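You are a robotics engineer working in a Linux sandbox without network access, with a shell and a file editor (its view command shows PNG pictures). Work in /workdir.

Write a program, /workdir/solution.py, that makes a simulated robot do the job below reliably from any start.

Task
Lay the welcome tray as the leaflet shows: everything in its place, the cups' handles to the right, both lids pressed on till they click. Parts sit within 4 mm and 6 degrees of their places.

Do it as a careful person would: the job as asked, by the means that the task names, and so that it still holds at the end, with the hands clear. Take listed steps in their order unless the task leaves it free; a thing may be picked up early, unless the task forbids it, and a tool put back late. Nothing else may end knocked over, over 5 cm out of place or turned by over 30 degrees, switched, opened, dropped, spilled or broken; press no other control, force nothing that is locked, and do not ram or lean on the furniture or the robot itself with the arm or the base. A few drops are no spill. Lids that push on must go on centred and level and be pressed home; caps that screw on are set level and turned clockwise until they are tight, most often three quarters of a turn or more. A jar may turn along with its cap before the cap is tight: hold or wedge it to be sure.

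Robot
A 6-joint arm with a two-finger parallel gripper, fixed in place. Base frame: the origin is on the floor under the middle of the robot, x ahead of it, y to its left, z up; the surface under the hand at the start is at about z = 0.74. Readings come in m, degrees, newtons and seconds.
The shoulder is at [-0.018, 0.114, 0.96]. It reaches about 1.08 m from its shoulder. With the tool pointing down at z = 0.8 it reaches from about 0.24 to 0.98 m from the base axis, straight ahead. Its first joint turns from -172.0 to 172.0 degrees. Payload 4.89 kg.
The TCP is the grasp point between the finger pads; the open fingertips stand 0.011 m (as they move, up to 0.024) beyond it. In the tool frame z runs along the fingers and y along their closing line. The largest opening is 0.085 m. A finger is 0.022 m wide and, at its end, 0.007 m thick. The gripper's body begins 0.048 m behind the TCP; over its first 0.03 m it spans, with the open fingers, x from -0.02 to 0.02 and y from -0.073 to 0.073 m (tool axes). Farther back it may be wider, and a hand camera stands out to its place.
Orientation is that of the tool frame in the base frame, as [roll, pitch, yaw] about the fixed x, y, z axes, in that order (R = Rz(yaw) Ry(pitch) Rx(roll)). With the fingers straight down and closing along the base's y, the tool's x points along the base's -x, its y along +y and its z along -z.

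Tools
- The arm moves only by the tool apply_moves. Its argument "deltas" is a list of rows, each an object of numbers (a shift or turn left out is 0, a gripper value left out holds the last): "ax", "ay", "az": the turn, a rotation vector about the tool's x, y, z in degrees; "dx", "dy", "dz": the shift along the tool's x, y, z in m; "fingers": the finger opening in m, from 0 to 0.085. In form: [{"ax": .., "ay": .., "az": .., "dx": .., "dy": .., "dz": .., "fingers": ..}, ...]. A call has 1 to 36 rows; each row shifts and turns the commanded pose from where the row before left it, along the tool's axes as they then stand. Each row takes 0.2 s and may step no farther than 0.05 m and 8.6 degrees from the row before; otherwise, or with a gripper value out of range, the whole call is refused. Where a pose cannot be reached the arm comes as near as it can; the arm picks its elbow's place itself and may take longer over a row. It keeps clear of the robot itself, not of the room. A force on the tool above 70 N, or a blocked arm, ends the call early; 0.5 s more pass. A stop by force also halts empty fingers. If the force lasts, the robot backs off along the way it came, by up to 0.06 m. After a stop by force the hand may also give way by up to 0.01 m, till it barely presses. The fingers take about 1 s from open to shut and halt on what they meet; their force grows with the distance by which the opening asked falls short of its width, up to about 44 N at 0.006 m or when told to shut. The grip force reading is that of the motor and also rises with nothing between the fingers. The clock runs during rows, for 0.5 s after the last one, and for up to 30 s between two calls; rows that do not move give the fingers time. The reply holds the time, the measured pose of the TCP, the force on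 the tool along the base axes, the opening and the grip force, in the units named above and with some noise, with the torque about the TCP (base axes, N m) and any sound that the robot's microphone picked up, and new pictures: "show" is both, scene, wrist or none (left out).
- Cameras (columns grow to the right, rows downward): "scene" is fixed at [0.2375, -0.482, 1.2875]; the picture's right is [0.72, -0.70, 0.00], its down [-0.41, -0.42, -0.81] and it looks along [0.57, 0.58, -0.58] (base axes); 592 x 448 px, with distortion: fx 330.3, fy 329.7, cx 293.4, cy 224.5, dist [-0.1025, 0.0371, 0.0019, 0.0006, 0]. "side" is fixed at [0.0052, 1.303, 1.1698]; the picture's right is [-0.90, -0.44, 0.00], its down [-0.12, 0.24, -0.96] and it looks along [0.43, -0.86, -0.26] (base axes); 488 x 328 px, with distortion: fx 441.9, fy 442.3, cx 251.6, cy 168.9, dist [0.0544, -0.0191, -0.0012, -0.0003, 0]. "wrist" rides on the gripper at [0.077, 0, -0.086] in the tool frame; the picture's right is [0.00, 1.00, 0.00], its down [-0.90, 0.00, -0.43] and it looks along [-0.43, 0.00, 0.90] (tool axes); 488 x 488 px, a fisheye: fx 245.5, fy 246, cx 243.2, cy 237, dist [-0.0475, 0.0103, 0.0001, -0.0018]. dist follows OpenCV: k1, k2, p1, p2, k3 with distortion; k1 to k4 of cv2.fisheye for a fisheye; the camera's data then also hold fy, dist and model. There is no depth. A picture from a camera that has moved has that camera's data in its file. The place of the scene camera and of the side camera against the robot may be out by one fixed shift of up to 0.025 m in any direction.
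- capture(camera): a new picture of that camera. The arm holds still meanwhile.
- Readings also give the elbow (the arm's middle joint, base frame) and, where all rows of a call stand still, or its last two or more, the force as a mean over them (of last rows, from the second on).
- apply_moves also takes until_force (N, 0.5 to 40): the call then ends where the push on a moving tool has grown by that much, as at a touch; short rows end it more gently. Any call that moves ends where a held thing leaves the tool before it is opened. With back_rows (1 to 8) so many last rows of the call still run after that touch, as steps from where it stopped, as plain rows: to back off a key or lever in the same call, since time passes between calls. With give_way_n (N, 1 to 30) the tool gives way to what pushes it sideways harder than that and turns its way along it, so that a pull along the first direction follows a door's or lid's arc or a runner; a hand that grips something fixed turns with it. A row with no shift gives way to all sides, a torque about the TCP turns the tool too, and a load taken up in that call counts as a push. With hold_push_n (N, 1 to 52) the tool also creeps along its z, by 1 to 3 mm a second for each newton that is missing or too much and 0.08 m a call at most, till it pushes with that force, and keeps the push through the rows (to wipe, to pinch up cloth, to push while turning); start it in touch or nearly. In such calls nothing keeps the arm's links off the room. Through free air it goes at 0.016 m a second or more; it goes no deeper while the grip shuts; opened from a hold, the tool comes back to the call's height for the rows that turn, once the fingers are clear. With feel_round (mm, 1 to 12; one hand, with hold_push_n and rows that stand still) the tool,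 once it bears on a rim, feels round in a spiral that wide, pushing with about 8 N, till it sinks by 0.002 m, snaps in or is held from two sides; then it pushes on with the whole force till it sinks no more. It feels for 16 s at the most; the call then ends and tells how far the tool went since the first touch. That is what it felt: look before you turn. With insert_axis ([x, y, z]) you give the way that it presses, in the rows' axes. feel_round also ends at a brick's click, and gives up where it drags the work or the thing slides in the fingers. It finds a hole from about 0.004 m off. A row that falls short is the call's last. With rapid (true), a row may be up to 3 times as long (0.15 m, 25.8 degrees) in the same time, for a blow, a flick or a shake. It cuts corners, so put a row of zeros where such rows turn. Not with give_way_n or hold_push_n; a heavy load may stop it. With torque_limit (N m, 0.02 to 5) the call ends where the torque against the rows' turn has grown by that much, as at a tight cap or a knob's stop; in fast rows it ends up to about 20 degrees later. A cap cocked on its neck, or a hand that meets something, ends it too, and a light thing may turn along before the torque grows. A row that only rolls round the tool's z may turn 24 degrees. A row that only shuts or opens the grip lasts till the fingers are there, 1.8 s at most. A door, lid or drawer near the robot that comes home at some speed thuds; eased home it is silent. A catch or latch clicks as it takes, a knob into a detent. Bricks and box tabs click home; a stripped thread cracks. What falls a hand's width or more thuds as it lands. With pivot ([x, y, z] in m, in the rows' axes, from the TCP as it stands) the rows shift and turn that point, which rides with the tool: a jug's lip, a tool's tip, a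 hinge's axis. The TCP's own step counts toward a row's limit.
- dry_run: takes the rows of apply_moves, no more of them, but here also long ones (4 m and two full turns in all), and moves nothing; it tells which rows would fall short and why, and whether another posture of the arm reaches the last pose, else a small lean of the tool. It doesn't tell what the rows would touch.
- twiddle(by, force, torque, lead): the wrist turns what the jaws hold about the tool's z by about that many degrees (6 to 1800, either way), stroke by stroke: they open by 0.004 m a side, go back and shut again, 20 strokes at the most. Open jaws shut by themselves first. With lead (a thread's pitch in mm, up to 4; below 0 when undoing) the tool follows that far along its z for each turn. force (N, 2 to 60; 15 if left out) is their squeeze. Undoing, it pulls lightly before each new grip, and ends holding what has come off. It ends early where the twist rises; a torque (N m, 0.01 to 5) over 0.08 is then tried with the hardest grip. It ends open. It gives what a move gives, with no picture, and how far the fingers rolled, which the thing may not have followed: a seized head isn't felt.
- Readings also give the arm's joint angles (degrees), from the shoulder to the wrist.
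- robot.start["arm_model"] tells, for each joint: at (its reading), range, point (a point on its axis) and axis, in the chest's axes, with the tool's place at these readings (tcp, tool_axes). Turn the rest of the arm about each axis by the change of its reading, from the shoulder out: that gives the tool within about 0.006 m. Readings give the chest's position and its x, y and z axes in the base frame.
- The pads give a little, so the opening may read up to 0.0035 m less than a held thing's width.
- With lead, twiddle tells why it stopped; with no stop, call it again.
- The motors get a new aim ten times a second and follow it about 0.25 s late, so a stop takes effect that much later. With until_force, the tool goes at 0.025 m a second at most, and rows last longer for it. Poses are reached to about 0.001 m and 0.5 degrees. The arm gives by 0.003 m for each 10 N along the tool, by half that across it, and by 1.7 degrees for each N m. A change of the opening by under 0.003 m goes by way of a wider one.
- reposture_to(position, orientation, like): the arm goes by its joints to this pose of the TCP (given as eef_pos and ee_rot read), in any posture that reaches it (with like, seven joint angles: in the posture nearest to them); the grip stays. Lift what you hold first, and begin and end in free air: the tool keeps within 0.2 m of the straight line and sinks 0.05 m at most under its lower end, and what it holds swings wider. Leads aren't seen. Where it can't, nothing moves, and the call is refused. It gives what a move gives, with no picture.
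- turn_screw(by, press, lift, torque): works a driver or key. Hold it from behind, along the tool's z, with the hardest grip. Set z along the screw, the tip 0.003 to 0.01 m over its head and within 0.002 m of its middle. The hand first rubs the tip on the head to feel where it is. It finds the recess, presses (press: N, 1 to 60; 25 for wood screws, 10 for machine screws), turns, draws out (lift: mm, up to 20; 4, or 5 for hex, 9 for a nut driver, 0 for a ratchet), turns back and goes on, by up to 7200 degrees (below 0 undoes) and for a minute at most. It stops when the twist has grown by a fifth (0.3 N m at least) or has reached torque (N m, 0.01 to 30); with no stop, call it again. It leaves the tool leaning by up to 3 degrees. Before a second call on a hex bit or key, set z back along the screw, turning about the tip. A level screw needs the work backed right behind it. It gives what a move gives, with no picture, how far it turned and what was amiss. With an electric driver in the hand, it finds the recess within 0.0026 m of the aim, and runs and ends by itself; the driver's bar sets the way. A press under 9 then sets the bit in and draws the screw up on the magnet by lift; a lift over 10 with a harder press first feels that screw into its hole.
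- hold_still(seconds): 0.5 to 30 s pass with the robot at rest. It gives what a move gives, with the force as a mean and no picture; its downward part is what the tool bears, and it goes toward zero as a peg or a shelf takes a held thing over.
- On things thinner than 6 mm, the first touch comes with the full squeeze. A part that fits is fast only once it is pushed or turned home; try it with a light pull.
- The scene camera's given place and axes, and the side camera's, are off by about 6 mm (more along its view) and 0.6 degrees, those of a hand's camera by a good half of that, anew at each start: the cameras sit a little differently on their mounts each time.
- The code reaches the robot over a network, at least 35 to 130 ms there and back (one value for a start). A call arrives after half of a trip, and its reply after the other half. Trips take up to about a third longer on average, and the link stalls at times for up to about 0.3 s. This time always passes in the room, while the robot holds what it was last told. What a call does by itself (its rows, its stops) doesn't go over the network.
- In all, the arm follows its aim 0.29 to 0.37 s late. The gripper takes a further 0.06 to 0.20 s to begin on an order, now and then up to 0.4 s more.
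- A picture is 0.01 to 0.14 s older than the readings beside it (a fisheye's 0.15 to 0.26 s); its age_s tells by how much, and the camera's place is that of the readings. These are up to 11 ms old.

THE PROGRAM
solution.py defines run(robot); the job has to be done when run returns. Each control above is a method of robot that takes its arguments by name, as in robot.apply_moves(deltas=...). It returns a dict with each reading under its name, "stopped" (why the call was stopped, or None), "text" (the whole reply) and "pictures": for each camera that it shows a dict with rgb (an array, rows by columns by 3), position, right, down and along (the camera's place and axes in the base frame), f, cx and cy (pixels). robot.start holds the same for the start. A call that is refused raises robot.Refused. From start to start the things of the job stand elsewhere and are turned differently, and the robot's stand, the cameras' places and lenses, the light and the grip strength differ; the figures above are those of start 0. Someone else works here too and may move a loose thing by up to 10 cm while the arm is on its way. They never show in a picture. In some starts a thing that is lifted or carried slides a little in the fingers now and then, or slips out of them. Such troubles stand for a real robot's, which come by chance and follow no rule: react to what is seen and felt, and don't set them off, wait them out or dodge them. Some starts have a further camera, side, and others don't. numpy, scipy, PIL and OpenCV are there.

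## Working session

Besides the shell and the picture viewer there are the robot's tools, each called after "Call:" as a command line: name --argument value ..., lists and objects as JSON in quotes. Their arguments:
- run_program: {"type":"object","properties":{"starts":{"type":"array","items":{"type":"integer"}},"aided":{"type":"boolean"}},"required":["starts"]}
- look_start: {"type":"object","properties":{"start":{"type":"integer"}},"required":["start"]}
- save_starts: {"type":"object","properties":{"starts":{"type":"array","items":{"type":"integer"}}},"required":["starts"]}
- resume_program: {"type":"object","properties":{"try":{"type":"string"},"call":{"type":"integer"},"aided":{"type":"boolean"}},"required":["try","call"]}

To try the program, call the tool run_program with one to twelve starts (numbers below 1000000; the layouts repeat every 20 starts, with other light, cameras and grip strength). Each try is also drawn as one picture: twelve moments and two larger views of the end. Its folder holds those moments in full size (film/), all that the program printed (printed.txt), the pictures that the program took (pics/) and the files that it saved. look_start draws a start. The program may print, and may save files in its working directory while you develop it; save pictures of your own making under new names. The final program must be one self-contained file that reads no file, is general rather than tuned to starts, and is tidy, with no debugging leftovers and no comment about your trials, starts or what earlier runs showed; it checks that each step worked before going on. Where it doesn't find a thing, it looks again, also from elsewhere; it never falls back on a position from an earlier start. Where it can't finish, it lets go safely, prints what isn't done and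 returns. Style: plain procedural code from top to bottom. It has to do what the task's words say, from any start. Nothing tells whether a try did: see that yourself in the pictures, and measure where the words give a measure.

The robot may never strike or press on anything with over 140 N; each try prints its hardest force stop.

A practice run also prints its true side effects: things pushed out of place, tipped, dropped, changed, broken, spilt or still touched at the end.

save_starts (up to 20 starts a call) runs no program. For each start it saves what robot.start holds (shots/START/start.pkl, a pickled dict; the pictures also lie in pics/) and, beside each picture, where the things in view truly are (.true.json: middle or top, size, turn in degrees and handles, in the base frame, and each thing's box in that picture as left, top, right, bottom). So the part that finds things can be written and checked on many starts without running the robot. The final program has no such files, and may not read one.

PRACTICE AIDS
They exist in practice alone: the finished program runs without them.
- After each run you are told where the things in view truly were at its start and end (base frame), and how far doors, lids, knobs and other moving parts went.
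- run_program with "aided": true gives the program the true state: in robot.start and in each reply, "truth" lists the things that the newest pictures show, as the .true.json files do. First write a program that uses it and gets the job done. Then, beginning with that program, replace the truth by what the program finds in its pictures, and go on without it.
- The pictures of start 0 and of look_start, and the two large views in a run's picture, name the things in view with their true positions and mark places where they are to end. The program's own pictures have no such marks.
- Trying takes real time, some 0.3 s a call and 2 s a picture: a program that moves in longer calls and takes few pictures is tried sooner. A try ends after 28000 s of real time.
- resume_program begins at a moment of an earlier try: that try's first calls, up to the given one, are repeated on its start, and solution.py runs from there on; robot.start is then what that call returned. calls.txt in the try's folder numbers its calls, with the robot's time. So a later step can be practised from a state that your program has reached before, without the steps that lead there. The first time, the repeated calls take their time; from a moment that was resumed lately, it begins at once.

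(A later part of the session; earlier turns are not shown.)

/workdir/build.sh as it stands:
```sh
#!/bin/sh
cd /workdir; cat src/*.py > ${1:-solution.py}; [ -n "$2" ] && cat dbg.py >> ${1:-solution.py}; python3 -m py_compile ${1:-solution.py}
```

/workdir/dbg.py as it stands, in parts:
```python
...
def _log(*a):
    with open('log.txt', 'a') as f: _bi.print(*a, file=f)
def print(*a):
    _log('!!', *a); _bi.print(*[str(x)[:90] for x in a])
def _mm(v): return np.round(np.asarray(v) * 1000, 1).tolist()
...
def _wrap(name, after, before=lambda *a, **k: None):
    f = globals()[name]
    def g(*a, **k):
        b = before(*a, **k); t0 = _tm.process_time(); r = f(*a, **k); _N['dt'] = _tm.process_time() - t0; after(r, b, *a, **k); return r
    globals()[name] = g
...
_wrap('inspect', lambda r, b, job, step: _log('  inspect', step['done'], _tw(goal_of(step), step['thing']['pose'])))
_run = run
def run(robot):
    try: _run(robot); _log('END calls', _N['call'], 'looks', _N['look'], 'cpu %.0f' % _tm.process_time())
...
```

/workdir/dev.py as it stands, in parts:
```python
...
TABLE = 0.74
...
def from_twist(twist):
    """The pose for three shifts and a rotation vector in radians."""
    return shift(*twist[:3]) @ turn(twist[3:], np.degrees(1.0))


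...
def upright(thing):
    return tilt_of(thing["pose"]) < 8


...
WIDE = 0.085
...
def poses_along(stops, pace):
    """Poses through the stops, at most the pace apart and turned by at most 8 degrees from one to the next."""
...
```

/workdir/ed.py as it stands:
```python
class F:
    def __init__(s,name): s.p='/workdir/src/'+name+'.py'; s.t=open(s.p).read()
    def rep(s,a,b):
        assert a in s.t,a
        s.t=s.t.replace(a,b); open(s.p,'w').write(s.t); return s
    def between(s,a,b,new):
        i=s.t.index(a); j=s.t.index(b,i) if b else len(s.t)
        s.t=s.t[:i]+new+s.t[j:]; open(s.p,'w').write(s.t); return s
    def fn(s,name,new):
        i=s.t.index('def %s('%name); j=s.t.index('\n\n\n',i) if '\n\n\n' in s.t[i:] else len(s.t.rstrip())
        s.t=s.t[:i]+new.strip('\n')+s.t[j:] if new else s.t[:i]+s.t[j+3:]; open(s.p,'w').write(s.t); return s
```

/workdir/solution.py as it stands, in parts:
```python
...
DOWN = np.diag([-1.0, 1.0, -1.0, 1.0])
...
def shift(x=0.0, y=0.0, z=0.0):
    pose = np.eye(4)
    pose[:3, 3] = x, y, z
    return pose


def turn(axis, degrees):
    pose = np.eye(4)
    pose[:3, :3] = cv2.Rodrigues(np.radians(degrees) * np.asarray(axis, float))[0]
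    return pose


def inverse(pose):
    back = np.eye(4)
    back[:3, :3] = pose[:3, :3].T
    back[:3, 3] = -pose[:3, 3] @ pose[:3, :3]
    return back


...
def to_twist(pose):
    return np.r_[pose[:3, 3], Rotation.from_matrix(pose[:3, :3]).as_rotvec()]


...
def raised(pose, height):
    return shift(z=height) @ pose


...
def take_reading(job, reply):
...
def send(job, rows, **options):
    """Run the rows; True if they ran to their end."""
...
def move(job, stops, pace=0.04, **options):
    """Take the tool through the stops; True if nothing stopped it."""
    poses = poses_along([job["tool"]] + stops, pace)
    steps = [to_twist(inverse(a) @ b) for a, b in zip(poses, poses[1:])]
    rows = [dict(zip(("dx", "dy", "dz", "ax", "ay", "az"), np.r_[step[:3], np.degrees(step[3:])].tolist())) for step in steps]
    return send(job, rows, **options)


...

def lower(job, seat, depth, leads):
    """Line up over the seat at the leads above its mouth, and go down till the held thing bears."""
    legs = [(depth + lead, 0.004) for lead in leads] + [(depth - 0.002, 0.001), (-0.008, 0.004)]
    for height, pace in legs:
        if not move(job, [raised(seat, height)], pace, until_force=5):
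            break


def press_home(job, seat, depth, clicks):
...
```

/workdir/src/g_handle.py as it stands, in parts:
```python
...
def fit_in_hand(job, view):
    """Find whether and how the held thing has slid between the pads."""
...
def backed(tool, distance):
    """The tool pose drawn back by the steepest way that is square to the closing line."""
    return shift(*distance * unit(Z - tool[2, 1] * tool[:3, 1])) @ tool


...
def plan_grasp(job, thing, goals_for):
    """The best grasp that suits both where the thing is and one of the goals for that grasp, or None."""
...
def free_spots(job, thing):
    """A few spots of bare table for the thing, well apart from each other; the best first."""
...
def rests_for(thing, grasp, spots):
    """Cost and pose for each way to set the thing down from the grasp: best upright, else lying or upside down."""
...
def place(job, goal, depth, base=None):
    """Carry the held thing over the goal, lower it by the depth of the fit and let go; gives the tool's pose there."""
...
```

Call:
run_program --starts '[8]' --aided true

```text
start 8: the program ran to its end; ended at 445 s after 372 calls; force stops 0; side effects: none; picture: runs/017_start8/film.png
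truly, at the start (base frame, m): walnut tray middle [0.524, 0.1, 0.753], turned -90.0 degrees; tea rack middle [0.591, 0.37, 0.758], turned -174.0 degrees; divider middle [0.469, 0.509, 0.771], turned -90.0 degrees; divider middle [0.469, 0.461, 0.771], turned -90.0 degrees; red tea pack middle [0.697, 0.45, 0.776], turned 112.0 degrees; green tea pack middle [0.468, 0.343, 0.776], turned -2.0 degrees; yellow tea pack middle [0.788, 0.528, 0.776], turned 141.0 degrees; brown coffee canister middle [0.595, -0.321, 0.77], turned 47.0 degrees; white sugar canister middle [0.555, -0.162, 0.77], turned -90.0 degrees; teal cup middle [0.638, -0.163, 0.776], turned -69.0 degrees; wood-handled spoon middle [0.447, -0.248, 0.754], turned -93.0 degrees; teal cup middle [0.808, -0.256, 0.776], turned -39.0 degrees; wood-handled spoon middle [0.432, -0.292, 0.754], turned -90.0 degrees; milk portion middle [0.47, 0.419, 0.754], turned -13.0 degrees; milk portion middle [0.322, 0.297, 0.754], turned 54.0 degrees; milk portion middle [0.384, 0.394, 0.754], turned -129.0 degrees
truly, at the end (base frame, m): walnut tray middle [0.524, 0.1, 0.753], turned -90.0 degrees; tea rack middle [0.591, 0.37, 0.758], turned -174.0 degrees; divider middle [0.469, 0.509, 0.771], turned -90.0 degrees; divider middle [0.469, 0.461, 0.771], turned -90.0 degrees; red tea pack middle [0.697, 0.45, 0.776], turned 112.0 degrees; green tea pack middle [0.468, 0.343, 0.776], turned -2.0 degrees; yellow tea pack middle [0.788, 0.528, 0.776], turned 141.0 degrees; brown coffee canister middle [0.595, -0.321, 0.77], turned 47.0 degrees; white sugar canister middle [0.555, -0.162, 0.77], turned -90.0 degrees; teal cup middle [0.638, -0.163, 0.776], turned -69.0 degrees; wood-handled spoon middle [0.447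, -0.248, 0.754], turned -93.0 degrees; teal cup middle [0.808, -0.256, 0.776], turned -39.0 degrees; wood-handled spoon middle [0.432, -0.292, 0.754], turned -90.0 degrees; milk portion middle [0.47, 0.419, 0.754], turned -13.0 degrees; milk portion middle [0.322, 0.297, 0.754], turned 54.0 degrees; milk portion middle [0.384, 0.394, 0.754], turned -129.0 degrees
```

```bash
cd /workdir && sort -s -k1,1 runs/017_start8/arm.txt | sed -E 's/,-?[0-9.]+\//\//g; s/0\./\./g'
```

```text
A .5,.3/-.2 -1.0,-.4/.3 -.1,-.7/-.2 .5,.4/-.2 -.1,-.5/.3
A -.8,.5/.0 .4,.4/.0 -.2,-.1/.0 -.1,-.1/.0 -.3,-.8/.0
A -.5,-.7/-.1 1.1,-.1/-.1 -.6,-.5/.4 -.2,.5/-.1 .1,-.9/-.1
A 1.8,1.9/-.5 -.0,-1.2/-.0 -.6,.4/.6 .4,-.1/-.1 -1.4,-.9/-.1
A -.0,.6/-.0 -.6,-.9/-.0 1.0,-.1/-.0 -.0,.2/-.0 -1.0,.4/-.0
A -1.2,-.2/-.0 1.2,-.3/-.0 .3,.1/-.0 -.3,.5/-.0 1.1,-1.7/-.0
A .4,-2.1/.5 -.4,1.8/-.0 .1,.3/.1 -.3,-.6/-.5 .3,.2/-.0
A 1.3,.6/-.1 -.5,-.8/-.1 .0,.4/-.1 .3,-1.2/-.1 -.4,.6/.4
A .9,-.1/-.0 -.4,-.7/.1 .0,-.0/-.0 .0,.3/.1 .1,.3/-.0
A -.6,-.7/.4 .0,.0/-.1 -.1,.1/-.1 .1,-.1/-.1 -.2,-.8/.4
A -.2,.7/-.2 .1,-.7/-.2 .2,-.8/.3 -.3,.4/-.2 .3,-1.1/-.2
A -.8,.7/-.2 .6,-1.3/-.2 -.1,.3/.3 -.7,.8/-.2 .8,-1.1/.3
B .1,-.3/.0 -.3,.1/.0 -.5,.6/.0 .3,-.0/.0 .2,.2/.0 .4,-.0/.0
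B -1.2,-.5/-.3 .8,-.0/.2 -.4,.5/-.3 .8,-.2/.2 -.3,.5/.2 .1,-.7/-.3 .6,-.0/.2 -1.2,-.2/-.3 .2,.2/.2 .4,.3/.2
B -.4,1.5/-.0 -.2,.1/-.0 -.6,-.6/-.0 .2,-.1/-.0 .3,-.0/-.0 .3,-.1/-.0 -.1,-.1/-.0 .3,.1/-.0
B .7,1.0/-.2 .0,-.7/.3 .4,.0/-.2 .4,.2/.3 -.9,-.3/-.2 -.7,.7/.3 .4,-.7/-.2 .1,-.7/.4 -.1,.6/-.2 -.2,.6/-.2 .4,-.5/.3
B 1.6,.7/-.0 -1.6,-.6/-.0 1.3,.6/-.0 -.4,.3/.5 -.3,.2/-.0 .7,-.2/-.0 -.6,-.1/-.0 -.6,.0/-.0 .3,-.5/-.0 .4,-.5/-.1 .2,.8/-.0
B .6,1.3/-.1 -1.3,-.2/.4 .4,.7/-.2 -.1,-.3/-.1 .0,-.2/-.2 .0,-.2/.4
B 1.1,.9/.2 -1.9,-.1/.2 .8,.0/-.3 .3,-1.0/.2 -.4,.8/.2 .1,-1.0/-.3 .8,.1/.2 -.2,.8/.2 -.7,-.4/-.3 .0,.9/.2 .3,-.6/-.3
B .3,.1/-.0 -.4,.5/-.0 .4,.2/-.0 -.6,.5/-.0 -.0,-.6/-.0 .2,.2/-.0 .3,.3/-.0
B -.4,.1/-.1 -.3,-.8/-.1 -.2,.2/.4 -.0,.2/-.1 .1,.4/-.1 .6,-1.2/-.1 -.8,.7/-.1 .1,.1/-.1 -.4,-.1/.4
B .8,-.9/.1 -1.0,.1/-.3 -.5,1.2/.2 .1,-.3/.2 1.0,-.6/-.3 -.2,-.0/.2 -.1,-.1/.2
B -.9,.8/.2 -.4,.5/.2 .5,.3/.2 .5,-.6/-.3 -.1,-.6/.2 .4,.3/.2 -.0,-.5/-.3 -.3,-.5/.2 -.5,.6/.2 .4,.3/.2 .5,.2/-.3
B -1.4,.4/.0 .6,-.8/.0 .1,.6/.0 .2,.8/.0 .5,-.6/.0 -.4,-.2/.0 -.3,-.2/.1 .7,-.4/.0 .1,.9/.0 .8,-.5/.0 -.5,.1/-.5
C -.7,-.3/.0 .5,.5/-.5 -.7,-.2/.0 -.2,.8/.0 .6,.3/.0 -1.0,-.5/.0 .5,.2/.0 .7,.1/.0
C -1.5,-1.5/-.3 .5,.1/.2 -.5,.8/-.4 1.0,.0/.3 -.6,-.3/.3 .4,-.8/-.2 -.2,.6/-.2 -.3,.9/.3
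C -.9,-.1/.1 .5,-.0/.1 .7,1.1/.1 -.7,-.4/-.4 .4,.1/.2 .1,.1/-.4 .5,.1/.2 -.2,-.7/.1
C .9,2.5/.0 -1.1,-1.1/.0 -.1,-.5/.0 -.4,-.1/.0 -.5,-.2/.0 .7,-.8/-.5 .1,.7/.0 .1,.4/.0
C -.7,-.5/-.1 .6,-.1/-.1 -.0,.2/.4 -.3,.5/-.2 -.5,-.7/-.1 .8,-.2/-.1 .1,.3/.4 .1,.3/-.1
C .1,.5/-.2 .4,-1.1/-.2 -.8,.6/.3 .2,.1/-.2 -.1,.5/-.2 .4,-.8/.2 -.0,.4/.2 -1.2,-.1/-.3
C -.4,-.1/.3 .3,1.0/-.2 -.7,-1.1/.3 1.2,.2/-.2 -1.1,.2/.3 .5,-.6/-.2 .2,.9/.3 -.3,-.5/-.2
C -.5,-.4/-.2 .4,.3/.3 .3,.1/-.2 .2,.2/-.2 -.4,-.7/.3 .5,.5/-.2 -.8,1.0/.3 -.0,-.8/-.2
C .1,.0/-.2 .3,-.1/-.2 .6,.0/.3 -.6,.3/-.2 .2,.2/-.2 .5,.1/.3 .4,.2/-.2 -.5,-.7/.4
C -.3,-.2/-.3 .4,.7/-.3 -.3,-.6/.2 .3,.6/.3 -.1,-.4/-.3 .2,.7/.2 -.3,-.7/-.2 -.1,.4/.2
C .1,.2/-.3 .5,.2/.2 .2,-.9/.2 -.6,.7/-.3 .4,.3/.2 -1.1,.1/-.3 .4,.2/.2 -.1,-.3/-.3
C -.2,.9/.1 .2,-.7/.1 -.7,-.1/.1 -.5,-.1/.1 .5,-.5/-.4 -.6,-.0/.3 .8,.6/-.2 -.6,.3/.3
D .2,-.6/.1 -.3,.5/.1 -1.0,-.5/.1 .3,.8/-.4 .1,-.1/.1
D -.0,-.0/-.0 -.1,.3/-.0 .6,-.6/-.0 .2,.8/-.0 -.1,-.4/-.0
D -.7,1.3/-.4 -.2,.1/.1 .0,-.1/.1 -.1,-.2/.1 -.2,-.4/.1
D -1.6,-1.2/.2 .6,.2/-.3 1.1,.4/.2 -.1,-.0/.2 -.1,.3/-.3
D -.6,-.5/-.2 .1,.1/.3 .1,-.1/-.2 .5,.2/-.3 -.4,.1/.2
D 1.0,-.5/.2 -.1,.3/.2 .0,-.4/-.3 -.8,.9/.1 .1,.2/-.4
D .7,.1/.4 .4,-.9/-.1 -.6,-.2/-.1 -.2,.8/-.1 .1,-.6/.4
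D -.9,-1.3/.1 .3,.3/.1 -.2,.0/.1 1.0,.3/-.4 -.6,.2/.1
D 1.1,.5/-.1 -.4,.1/-.1 -.6,-.6/-.1 .4,-.1/-.1 .8,.8/-.1
D .0,.9/.1 -.8,-.0/.1 -.1,-.8/.1 .4,-.1/.1 .6,-.0/.1
D -.7,-.3/-.0 .4,1.2/-.0 .2,-1.0/-.0 .7,.4/.5 -.4,.0/-.1
D .0,-1.8/-.1 -.1,-.3/-.0 1.0,.2/-.0 -.1,.5/-.0 -.1,.5/-.0
```

```bash
cd /workdir && cat > harn_arm.py <<'E'


def run(robot):
    job = dict(robot=robot, things=[], held=None, grip=0.0, mount=np.eye(4), table=None, heard=False)
    take_reading(job, robot.start)
    rng = np.random.default_rng(int(abs(robot.start['eef_pos'][1]) * 1e4) + 1)
    out = open('arm.txt', 'w')
    def err(goal):
        t = to_twist(shift(*-goal[:3, 3]) @ job['tool'] @ inverse(shift(*-goal[:3, 3]) @ goal)); return np.r_[t[:3] * 1e3, np.degrees(t[3:])]
    for trial in range(24):
        seat = shift(rng.uniform(.45, .68), rng.uniform(-.05, .27), .88) @ turn(Z, rng.uniform(-10, 10)) @ DOWN
        move(job, [raised(seat, .03)], .025); move(job, [raised(seat, .02)], .025)
        kind = 'EFGH'[trial % 4]; h = .02; E = [err(raised(seat, h))]
        for k in range(8):
            if kind == 'E': send(job, [{'dz': .001}] * 2, until_force=5); h -= .002
            if kind == 'F': send(job, [{'dz': .002}]); h -= .002
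            if kind == 'G': send(job, [{'dz': 0.}] * 2)
            if kind == 'H': send(job, [{'dy': .0002}])
            E.append(err(raised(seat, h)))
        E = np.array(E)
        print(kind, *[n + ' ' + ' '.join('%.1f' % v for v in E[:, i]) for i, n in enumerate('x y z rx ry rz'.split())], sep=' |', file=out, flush=True)
E
./build.sh && cat harn_arm.py >> solution.py
```

```text
(no output)
```

Call:
run_program --starts '[8]' --aided true

```text
start 8: the program ran to its end; ended at 244 s after 240 calls; force stops 0; side effects: none; picture: runs/018_start8/film.png
truly, at the start (base frame, m): walnut tray middle [0.524, 0.1, 0.753], turned -90.0 degrees; tea rack middle [0.591, 0.37, 0.758], turned -174.0 degrees; divider middle [0.469, 0.509, 0.771], turned -90.0 degrees; divider middle [0.469, 0.461, 0.771], turned -90.0 degrees; red tea pack middle [0.697, 0.45, 0.776], turned 112.0 degrees; green tea pack middle [0.468, 0.343, 0.776], turned -2.0 degrees; yellow tea pack middle [0.788, 0.528, 0.776], turned 141.0 degrees; brown coffee canister middle [0.595, -0.321, 0.77], turned 47.0 degrees; white sugar canister middle [0.555, -0.162, 0.77], turned -90.0 degrees; teal cup middle [0.638, -0.163, 0.776], turned -69.0 degrees; wood-handled spoon middle [0.447, -0.248, 0.754], turned -93.0 degrees; teal cup middle [0.808, -0.256, 0.776], turned -39.0 degrees; wood-handled spoon middle [0.432, -0.292, 0.754], turned -90.0 degrees; milk portion middle [0.47, 0.419, 0.754], turned -13.0 degrees; milk portion middle [0.322, 0.297, 0.754], turned 54.0 degrees; milk portion middle [0.384, 0.394, 0.754], turned -129.0 degrees
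truly, at the end (base frame, m): walnut tray middle [0.524, 0.1, 0.753], turned -90.0 degrees; tea rack middle [0.591, 0.37, 0.758], turned -174.0 degrees; divider middle [0.469, 0.509, 0.771], turned -90.0 degrees; divider middle [0.469, 0.461, 0.771], turned -90.0 degrees; red tea pack middle [0.697, 0.45, 0.776], turned 112.0 degrees; green tea pack middle [0.468, 0.343, 0.776], turned -2.0 degrees; yellow tea pack middle [0.788, 0.528, 0.776], turned 141.0 degrees; brown coffee canister middle [0.595, -0.321, 0.77], turned 47.0 degrees; white sugar canister middle [0.555, -0.162, 0.77], turned -90.0 degrees; teal cup middle [0.638, -0.163, 0.776], turned -69.0 degrees; wood-handled spoon middle [0.447, -0.248, 0.754], turned -93.0 degrees; teal cup middle [0.808, -0.256, 0.776], turned -39.0 degrees; wood-handled spoon middle [0.432, -0.292, 0.754], turned -90.0 degrees; milk portion middle [0.47, 0.419, 0.754], turned -13.0 degrees; milk portion middle [0.322, 0.297, 0.754], turned 54.0 degrees; milk portion middle [0.384, 0.394, 0.754], turned -129.0 degrees
```

```bash
cd /workdir && sort -s -k1,1 runs/018_start8/arm.txt | sed -E 's/-0\.0/0/g; s/0\.0/0/g; s/0\./\./g'
```

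```text
E |x -.7 -1.2 -1.2 -1.2 -.7 -1.2 -1.3 -1.2 -1.1 |y -.2 -1.4 -1.4 -1.3 -.4 -1.3 -1.2 -1.2 -1.3 |z 0 .7 .7 .6 .4 1.5 1.3 1.3 1.2 |rx 0 0 0 0 0 0 0 0 0 |ry 0 -.1 0 0 0 0 0 -.1 -.1 |rz .2 .2 .2 .2 .2 .2 .2 .2 .2
E |x .6 .4 .6 .3 .3 .8 .3 .3 .4 |y -.2 -.2 -.3 -.4 -.3 .8 -.4 -.2 -.1 |z -.5 -.5 -.7 -.8 -.7 -.5 -.7 -1.0 -.7 |rx 0 0 0 0 0 0 0 0 0 |ry -.2 -.2 -.2 -.2 -.2 -.2 -.2 -.2 -.2 |rz 0 0 0 0 0 0 -.1 0 0
E |x .5 1.3 2.3 1.2 .5 1.8 1.4 1.5 1.5 |y -.4 .4 -.1 .4 .9 1.2 .2 0 .3 |z -.5 -.2 -.5 -.2 -.5 .4 .1 .1 0 |rx -.1 -.1 -.1 -.1 -.1 -.1 -.1 -.1 -.1 |ry .2 .1 .1 .2 .2 .2 .1 .1 .2 |rz .1 .1 .1 .1 .1 .1 .1 .1 .1
E |x -.2 -.7 -.6 -.5 -.4 -.4 -.7 -.7 -.5 |y -.2 -.3 -.3 -.4 -.3 -.3 -1.4 -.3 -.3 |z 1.1 .9 -.1 .7 .8 .7 .8 .6 .7 |rx .2 .2 .2 .2 .2 .2 .2 .2 .2 |ry -.1 -.1 -.1 -.1 -.1 -.1 -.1 -.1 -.1 |rz 0 0 0 0 0 0 0 0 0
E |x .6 1.6 .6 .7 .4 .6 .4 .6 .5 |y -.3 -.4 -.1 -.2 -.2 -.1 0 0 0 |z .7 .7 .8 .8 1.8 .4 1.4 1.5 1.2 |rx .1 .1 .1 .1 .1 .1 .1 .1 .1 |ry -.1 -.1 -.1 -.1 -.1 -.1 -.1 -.1 -.1 |rz -.1 -.1 -.1 -.1 -.1 -.1 -.1 -.1 -.1
E |x -.6 -.4 .5 -.3 -.1 .5 -.4 -.1 -.4 |y .4 .5 0 .5 -.8 .1 .4 .4 .3 |z -.1 -.5 -.5 -.6 -.8 -.8 -1.0 -.9 -1.4 |rx 0 0 0 0 0 0 0 0 0 |ry .1 0 .1 .1 .1 .1 0 0 0 |rz .3 .3 .3 .3 .3 .3 .3 .3 .3
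F |x .3 -.4 -.4 -.5 -.3 -.5 -.6 -.5 -.5 |y -.4 .7 .9 .9 1.0 .8 .9 .7 .9 |z .1 0 0 .7 -.1 -.2 -1.2 -.1 -.4 |rx .2 .2 .2 .2 .2 .2 .2 .2 .2 |ry -.1 -.1 -.1 -.2 -.1 -.1 -.1 -.1 -.1 |rz 0 0 0 0 0 0 0 0 0
F |x 0 -.6 -.5 -.4 .1 .4 .4 .3 .3 |y -1.1 .4 .3 .2 -.4 -.2 0 -.3 -.5 |z .7 .4 .1 -.7 0 -.1 -.1 -.4 -.2 |rx .1 .1 .1 .1 .1 .1 .1 .1 .1 |ry -.3 -.2 -.2 -.2 -.2 -.2 -.2 -.2 -.2 |rz -.3 -.2 -.2 -.2 -.2 -.2 -.2 -.2 -.2
F |x .2 .2 .2 .2 -.8 -.7 -1.0 -1.2 0 |y -.3 -.2 -.5 -.5 -.1 .2 -.8 -.8 0 |z .7 .9 .8 .9 .7 1.7 1.4 1.6 .3 |rx -.2 -.1 -.1 -.2 -.2 -.2 -.1 -.2 -.2 |ry .1 .1 .1 .1 .1 .1 .1 .1 .1 |rz 0 0 0 0 0 0 0 0 0
F |x .1 .8 .9 1.4 1.5 1.4 -.1 .9 1.1 |y .9 .3 .2 1.3 1.2 1.2 .7 .3 .2 |z -.7 -.4 -.1 .2 -.2 .7 .4 .6 .4 |rx .1 .1 .1 .1 .1 .1 .1 .1 .1 |ry .1 .1 .1 .1 .1 .1 .1 .1 .1 |rz 0 0 0 0 0 0 0 0 0
F |x .5 .5 .3 .5 .3 .4 .5 .2 .3 |y .7 .9 .7 .9 .7 .6 .6 -.2 .8 |z 1.2 1.3 0 1.1 -.2 1.0 .8 .8 1.0 |rx -.2 -.2 -.2 -.2 -.2 -.2 -.2 -.2 -.2 |ry .2 .2 .2 .2 .2 .2 .2 .2 .2 |rz .2 .2 .2 .2 .2 .2 .2 .2 .2
F |x 0 0 0 -.1 -.1 0 .1 -1.0 0 |y -.2 0 0 -.1 -.1 0 -.1 .5 0 |z -.3 -.1 -.2 -.2 -.4 -.3 -.6 -.6 -.6 |rx .2 .2 .2 .2 .2 .2 .2 .2 .2 |ry 0 0 0 0 0 0 0 0 0 |rz .2 .1 .1 .1 .1 .1 .1 .1 .1
G |x 0 0 0 0 0 0 0 0 0 |y -.3 -.3 -.3 -.3 -.3 -.3 -.3 -.3 -.3 |z -.5 -.5 -.5 -.5 -.5 -.5 -.5 -.5 -.5 |rx .1 .1 .1 .1 .1 .1 .1 .1 .1 |ry 0 0 0 0 0 0 0 0 0 |rz -.1 -.1 -.1 -.1 -.1 -.1 -.1 -.1 -.1
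G |x -.1 -.1 -.1 -.1 -.1 -.1 -.1 -.1 -.1 |y -.9 -.8 -.8 -.8 -.8 -.8 -.8 -.8 -.8 |z 0 .3 .2 .2 .2 .2 .2 .2 .2 |rx -.1 -.1 -.1 -.1 -.1 -.1 -.1 -.1 -.1 |ry 0 0 0 0 0 0 0 0 0 |rz .1 .1 .1 .1 .1 .1 .1 .1 .1
G |x -.5 -.6 -.6 -.6 -.6 -.6 -.6 -.6 -.6 |y .1 .1 .1 .1 .1 .1 .1 .1 .1 |z -.6 -.6 -.6 -.6 -.6 -.6 -.6 -.6 -.6 |rx 0 0 0 0 0 0 0 0 0 |ry -.1 -.1 -.1 -.1 -.1 -.1 -.1 -.1 -.1 |rz -.2 -.2 -.2 -.2 -.2 -.2 -.2 -.2 -.2
G |x -.7 -.5 -.5 -.5 -.5 -.5 -.5 -.5 -.5 |y .9 .8 .9 .9 .9 .9 .9 .9 .9 |z -.6 -.4 -.4 -.4 -.4 -.4 -.4 -.4 -.4 |rx 0 0 0 0 0 0 0 0 0 |ry .2 .1 .1 .1 .1 .1 .1 .1 .1 |rz -.1 -.1 -.1 -.1 -.1 -.1 -.1 -.1 -.1
G |x .8 .8 .7 .8 .7 .8 .7 .8 .8 |y -.1 -.1 -.1 -.1 -.1 -.1 -.1 -.1 -.1 |z -.1 .1 .1 .1 .1 .1 .1 .1 .1 |rx .1 0 0 0 .1 .1 .1 .1 .1 |ry .2 .2 .2 .2 .2 .2 .2 .2 .2 |rz -.1 -.1 -.1 -.1 -.1 -.1 -.1 -.1 -.1
G |x -.3 -.3 -.3 -.3 -.3 -.3 -.3 -.3 -.3 |y -.2 -.1 -.1 -.1 -.1 -.1 -.1 -.1 -.1 |z -.5 -.4 -.4 -.4 -.4 -.4 -.4 -.4 -.4 |rx 0 0 0 0 0 0 0 0 0 |ry .1 .1 .1 .1 .1 .1 .1 .1 .1 |rz .1 .1 .1 .1 .1 .1 .1 .1 .1
H |x -.7 -.9 -.9 -.9 -1.7 -1.6 -1.0 -1.1 -1.1 |y .4 .4 .4 .4 .8 .7 1.9 1.8 1.8 |z .3 .3 .3 .3 .1 .2 -.7 -.7 -.7 |rx .2 .2 .2 .2 .2 .2 .2 .2 .2 |ry 0 0 0 0 0 0 0 0 0 |rz -.1 0 0 0 0 0 0 0 0
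H |x -1.0 -.9 -.9 -.6 -1.5 -1.6 -.9 -.9 -.9 |y .3 .2 .2 1.1 1.6 1.5 2.6 2.6 2.6 |z .1 -.1 -.1 -.1 0 1.0 .9 .9 .9 |rx .2 .2 .2 .2 .2 .2 .2 .2 .2 |ry .2 .2 .2 .2 .2 .2 .2 .2 .2 |rz -.1 -.1 -.1 -.1 -.1 -.1 -.1 -.1 -.1
H |x .4 -.4 -.5 -.4 .7 .7 .7 .7 .7 |y .1 .7 .4 .4 1.1 1.0 1.0 1.1 1.0 |z .4 .3 1.5 1.4 1.2 1.3 1.2 1.2 1.2 |rx -.1 -.1 -.1 -.1 -.1 -.1 -.1 -.1 -.1 |ry -.2 -.2 -.2 -.2 -.2 -.2 -.2 -.2 -.2 |rz .1 .1 .1 .1 .1 .1 .1 .1 .1
H |x .6 .5 .5 .1 .1 .1 .2 .2 .2 |y -1.0 -1.0 -1.0 .3 .2 .2 1.4 1.4 1.4 |z .6 .3 .3 .5 .5 .5 .5 .5 .5 |rx 0 0 0 -.1 0 0 0 0 0 |ry -.1 -.1 -.1 -.1 -.1 -.1 -.1 -.1 -.1 |rz -.2 -.2 -.2 -.2 -.2 -.2 -.2 -.2 -.2
H |x -.4 -.5 -.5 -.5 .1 .1 .1 .7 .7 |y .2 .1 .1 .1 -.2 -.2 -.1 .8 .8 |z .5 .5 .5 .5 .5 .5 .5 .4 .4 |rx .1 0 0 0 0 0 0 0 0 |ry -.4 -.4 -.4 -.4 -.4 -.4 -.4 -.4 -.4 |rz 0 0 0 0 0 0 0 0 0
H |x -.5 -.5 .1 -1.0 -.4 -.5 -.3 -.3 -.1 |y .9 .8 1.5 2.1 3.1 3.1 4.0 4.0 3.9 |z -.5 -.3 -.1 -.3 -.2 -.2 -.1 -.2 -1.3 |rx .1 0 0 0 0 0 0 0 0 |ry 0 -.1 0 -.1 0 -.1 0 -.1 0 |rz .2 .2 .2 .2 .2 .2 .2 .2 .2
```

```bash
cd /workdir
PYTHONPATH=. python3 - <<'E'
from ed import F
a=F('e_arm')
a.rep('''    sounds = " ".join(''','''    miss = to_twist(inverse(job["aim"]) @ job["tool"])
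    if reply["stopped"] or np.linalg.norm(miss[:3]) > 0.0025 or np.linalg.norm(miss[3:]) > 0.02:
        job["aim"] = job["tool"]
    sounds = " ".join(''')
a.fn('move','''
def move(job, stops, pace=0.04, **options):
    """Take the tool through the stops; True if nothing stopped it.

    Rows count from the commanded pose, the aim. The arm lands a little off it, differently at each place,
    so the aim is only drawn part of the way to the reading, and only after long moves.
    """
    poses = poses_along([job["aim"]] + stops, pace)
    steps = [to_twist(inverse(a) @ b) for a, b in zip(poses, poses[1:])]
    rows = [dict(zip(ROW_KEYS, np.r_[step[:3], np.degrees(step[3:])].tolist())) for step in steps]
    job["aim"] = stops[-1]
    arrived = send(job, rows, **options)
    if np.linalg.norm((poses[-1] - poses[0])[:3, 3]) > 0.01:
        job["aim"] = job["aim"] @ from_twist(0.25 * to_twist(inverse(job["aim"]) @ job["tool"]))
    return arrived
''')
a.rep('WIDE = 0.085\n','WIDE = 0.085\nROW_KEYS = ("dx", "dy", "dz", "ax", "ay", "az")\n')
a.fn('set_fingers','''
def set_fingers(job, *openings):
    send(job, [row for opening in openings for row in ({"fingers": float(np.clip(opening, 0, WIDE))}, {"dz": 0.0})])
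''')
a.rep('''    start, held = job["tool"], job["held"]''','''    start, held = job["aim"], job["held"]''')
g=F('g_handle')
g.rep('''def plan_grasp(job, thing, goals_for):
    """The best grasp that suits both where the thing is and one of the goals for that grasp, or None."""''','''def plan_grasp(job, thing, holds, goals_for):
    """The best of the holds that suits both where the thing is and one of the goals for that grasp, or None."""''')
g.rep('''for one in thing["shape"]["holds"]]''','''for one in holds]''')
g.rep('''    return sorted(rests, key=lambda rest: rest[0])
''','''    return sorted(rests, key=lambda rest: rest[0])


def plan_rest(job, thing, holds):
    spots = free_spots(job, thing)
    return plan_grasp(job, thing, holds, lambda grasp: rests_for(thing, grasp, spots))
''')
g.rep('''    spots = free_spots(job, thing)
    plan = plan_grasp(job, thing, lambda grasp: rests_for(thing, grasp, spots))
    if plan:''','''    plan = plan_rest(job, thing, thing["shape"]["holds"])
    if plan:''')
g.fn('let_go','''
def let_go(job):
    """Loosen the grip so that the thing settles, open the fingers a little more and go up."""
    job["held"], width = None, max(job["reading"]["opening"], job["grip"])
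    set_fingers(job, width + 0.003, width + 0.009)
    move(job, [backed(job["aim"], max(0.0, TABLE + 0.135 - job["tool"][2, 3]))], 0.02)
''')
g.fn('lower','''
def lower(job, seat, depth):
    """Line up over the seat's mouth, try it lightly, and go down till the held thing bears."""
    for height, pace, force in ((depth + 0.004, 0.004, 4), (depth - 0.002, 0.001, 3), (-0.008, 0.004, 5)):
        if not move(job, [raised(seat, height)], pace, until_force=force):
            break
''')
g.rep('lower(job, seat, depth, (0.009, 0.006, 0.003))','''move(job, [raised(seat, depth + 0.015)], 0.004, until_force=4)
    lower(job, seat, depth)''')
g.rep('''@ seat, depth, [0.003])''','''@ seat, depth)''')
g.rep('''    for attempt in range(4 if base else 2):
''','''    edge_on = thing["kind"] == "divider" and job["grip"] < 0.008
    for attempt in range(3 if base else 2):
''')
g.rep('''        fit_in_hand(job, view)
''','''        if not edge_on:
            fit_in_hand(job, view)
''')
h=F('h_run')
h.rep('''    plan = plan_grasp(job, thing, lambda grasp: goals) if upright(thing) or thing["kind"] == "divider" else None
''','''    holds = thing["shape"]["holds"] if upright(thing) or thing["kind"] == "divider" else []
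    plan = plan_grasp(job, thing, holds, lambda grasp: goals)
''')
h.rep('''            place(job, thing["home"], 0.016)
''','''            plan = plan_rest(job, thing, [dict(cost=0, grasp=inverse(job["in hand"]), width=job["grip"], probe=False)])
            place(job, plan["goal"] if plan else thing["home"], 0.016)
''')
h.rep('put back what is held','put down what is held')
h.rep('grip=0.0, mount','grip=0.0, aim=np.eye(4), mount')
E
sed -n '/^def insert/,/^def set_aside/p' src/g_handle.py
```

```text
def insert(job, seat, depth, clicks, attempt):
    """Lower the held thing into its seat; in later attempts also a little to its sides, and then by feel."""
    job["heard"] = False
    move(job, [raised(seat, depth + 0.015)], 0.004, until_force=4)
    lower(job, seat, depth)
    home = press_home(job, seat, depth, clicks)
    for peck in PECKS if attempt > 0 else []:
        if not home:
            move(job, [raised(job["tool"], 0.003)], 0.003)
            lower(job, shift(*job["held"]["pose"][:3, :3] @ peck) @ seat, depth)
            home = press_home(job, seat, depth, clicks)
    if attempt > 1 and not home:
        down = (-job["tool"][2, :3]).tolist()
        send(job, [{"dz": 0.0}] * 30, hold_push_n=8, feel_round=2 * attempt - 1, insert_axis=down)
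        home = press_home(job, seat, depth, clicks)
    return home


def place(job, goal, depth, base=None):
    """Carry the held thing over the goal, lower it by the depth of the fit and let go; gives the tool's pose there."""
    thing, on_base = job["held"], inverse(base["pose"]) @ goal if base else None
    edge_on = thing["kind"] == "divider" and job["grip"] < 0.008
    for attempt in range(3 if base else 2):
        goal = base["pose"] @ on_base if base else goal
        travel(job, raised(goal @ inverse(job["in hand"]), depth + 0.02))
        view = look(job)
        if base and not follow_tray(job, view):
            continue
        if not edge_on:
            fit_in_hand(job, view)
        if base and base is not job["tray"]:
            fit(base, [view], job["things"], spread_of(0.001, 0.001, about_z=0.5 if base["shape"]["period"] else 0))
            put_on(base, job["tray"])
        seat = (base["pose"] @ on_base if base else goal) @ inverse(job["in hand"])
        if insert(job, seat, depth, bool(base) and thing["kind"] == "lid", attempt if base else 0):
            thing["pose"] = thing["home"] = seat @ job["in hand"]
            carry_along(job, thing)
            let_go(job)
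            return seat
        move(job, [raised(job["tool"], 0.008), raised(seat, depth + 0.02)], 0.01)
    raise Setback("it did not go in")


def set_aside(job, thing):
```

```bash
cd /workdir && PYTHONPATH=. python3 - <<'E'
from ed import F
g=F('g_handle')
g.fn('lower','''
def lower(job, seat, depth, leads):
    """Line up over the seat at the leads above its mouth, try the mouth lightly, and go down till the thing bears."""
    legs = [(depth + lead, 0.004, 4) for lead in leads] + [(depth - 0.002, 0.001, 3), (-0.008, 0.004, 5)]
    for height, pace, force in legs:
        if not move(job, [raised(seat, height)], pace, until_force=force):
            break
''')
g.rep('''move(job, [raised(seat, depth + 0.015)], 0.004, until_force=4)
    lower(job, seat, depth)''','lower(job, seat, depth, (0.015, 0.004))')
g.rep('''@ seat, depth)''','''@ seat, depth, [0.003])''')
g.rep('''    for attempt in range(3 if base else 2):
''','''    for attempt in range(4 if base and not edge_on else 2):
''')
t=open('dbg.py').read()
t=t.replace("_run = run\n","""_wrap('move', lambda r, b, job, stops, pace=0, **o: o.get('until_force') == 3 and job['held'] and _log('    mouth', r, _mm((job['tool'] - stops[-1])[:3, 3])))
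_run = run
""")
open('dbg.py','w').write(t)
E
./build.sh solution.py dbg; cat harn_inj.py >> solution.py; echo "_RATE = dict(divider=1, spoon=1, lid=.5, milk=.3, pack=.35, canister=.5, cup=.5, rack=.3)" >> solution.py; python3 -m py_compile solution.py
```

```text
(no output)
```

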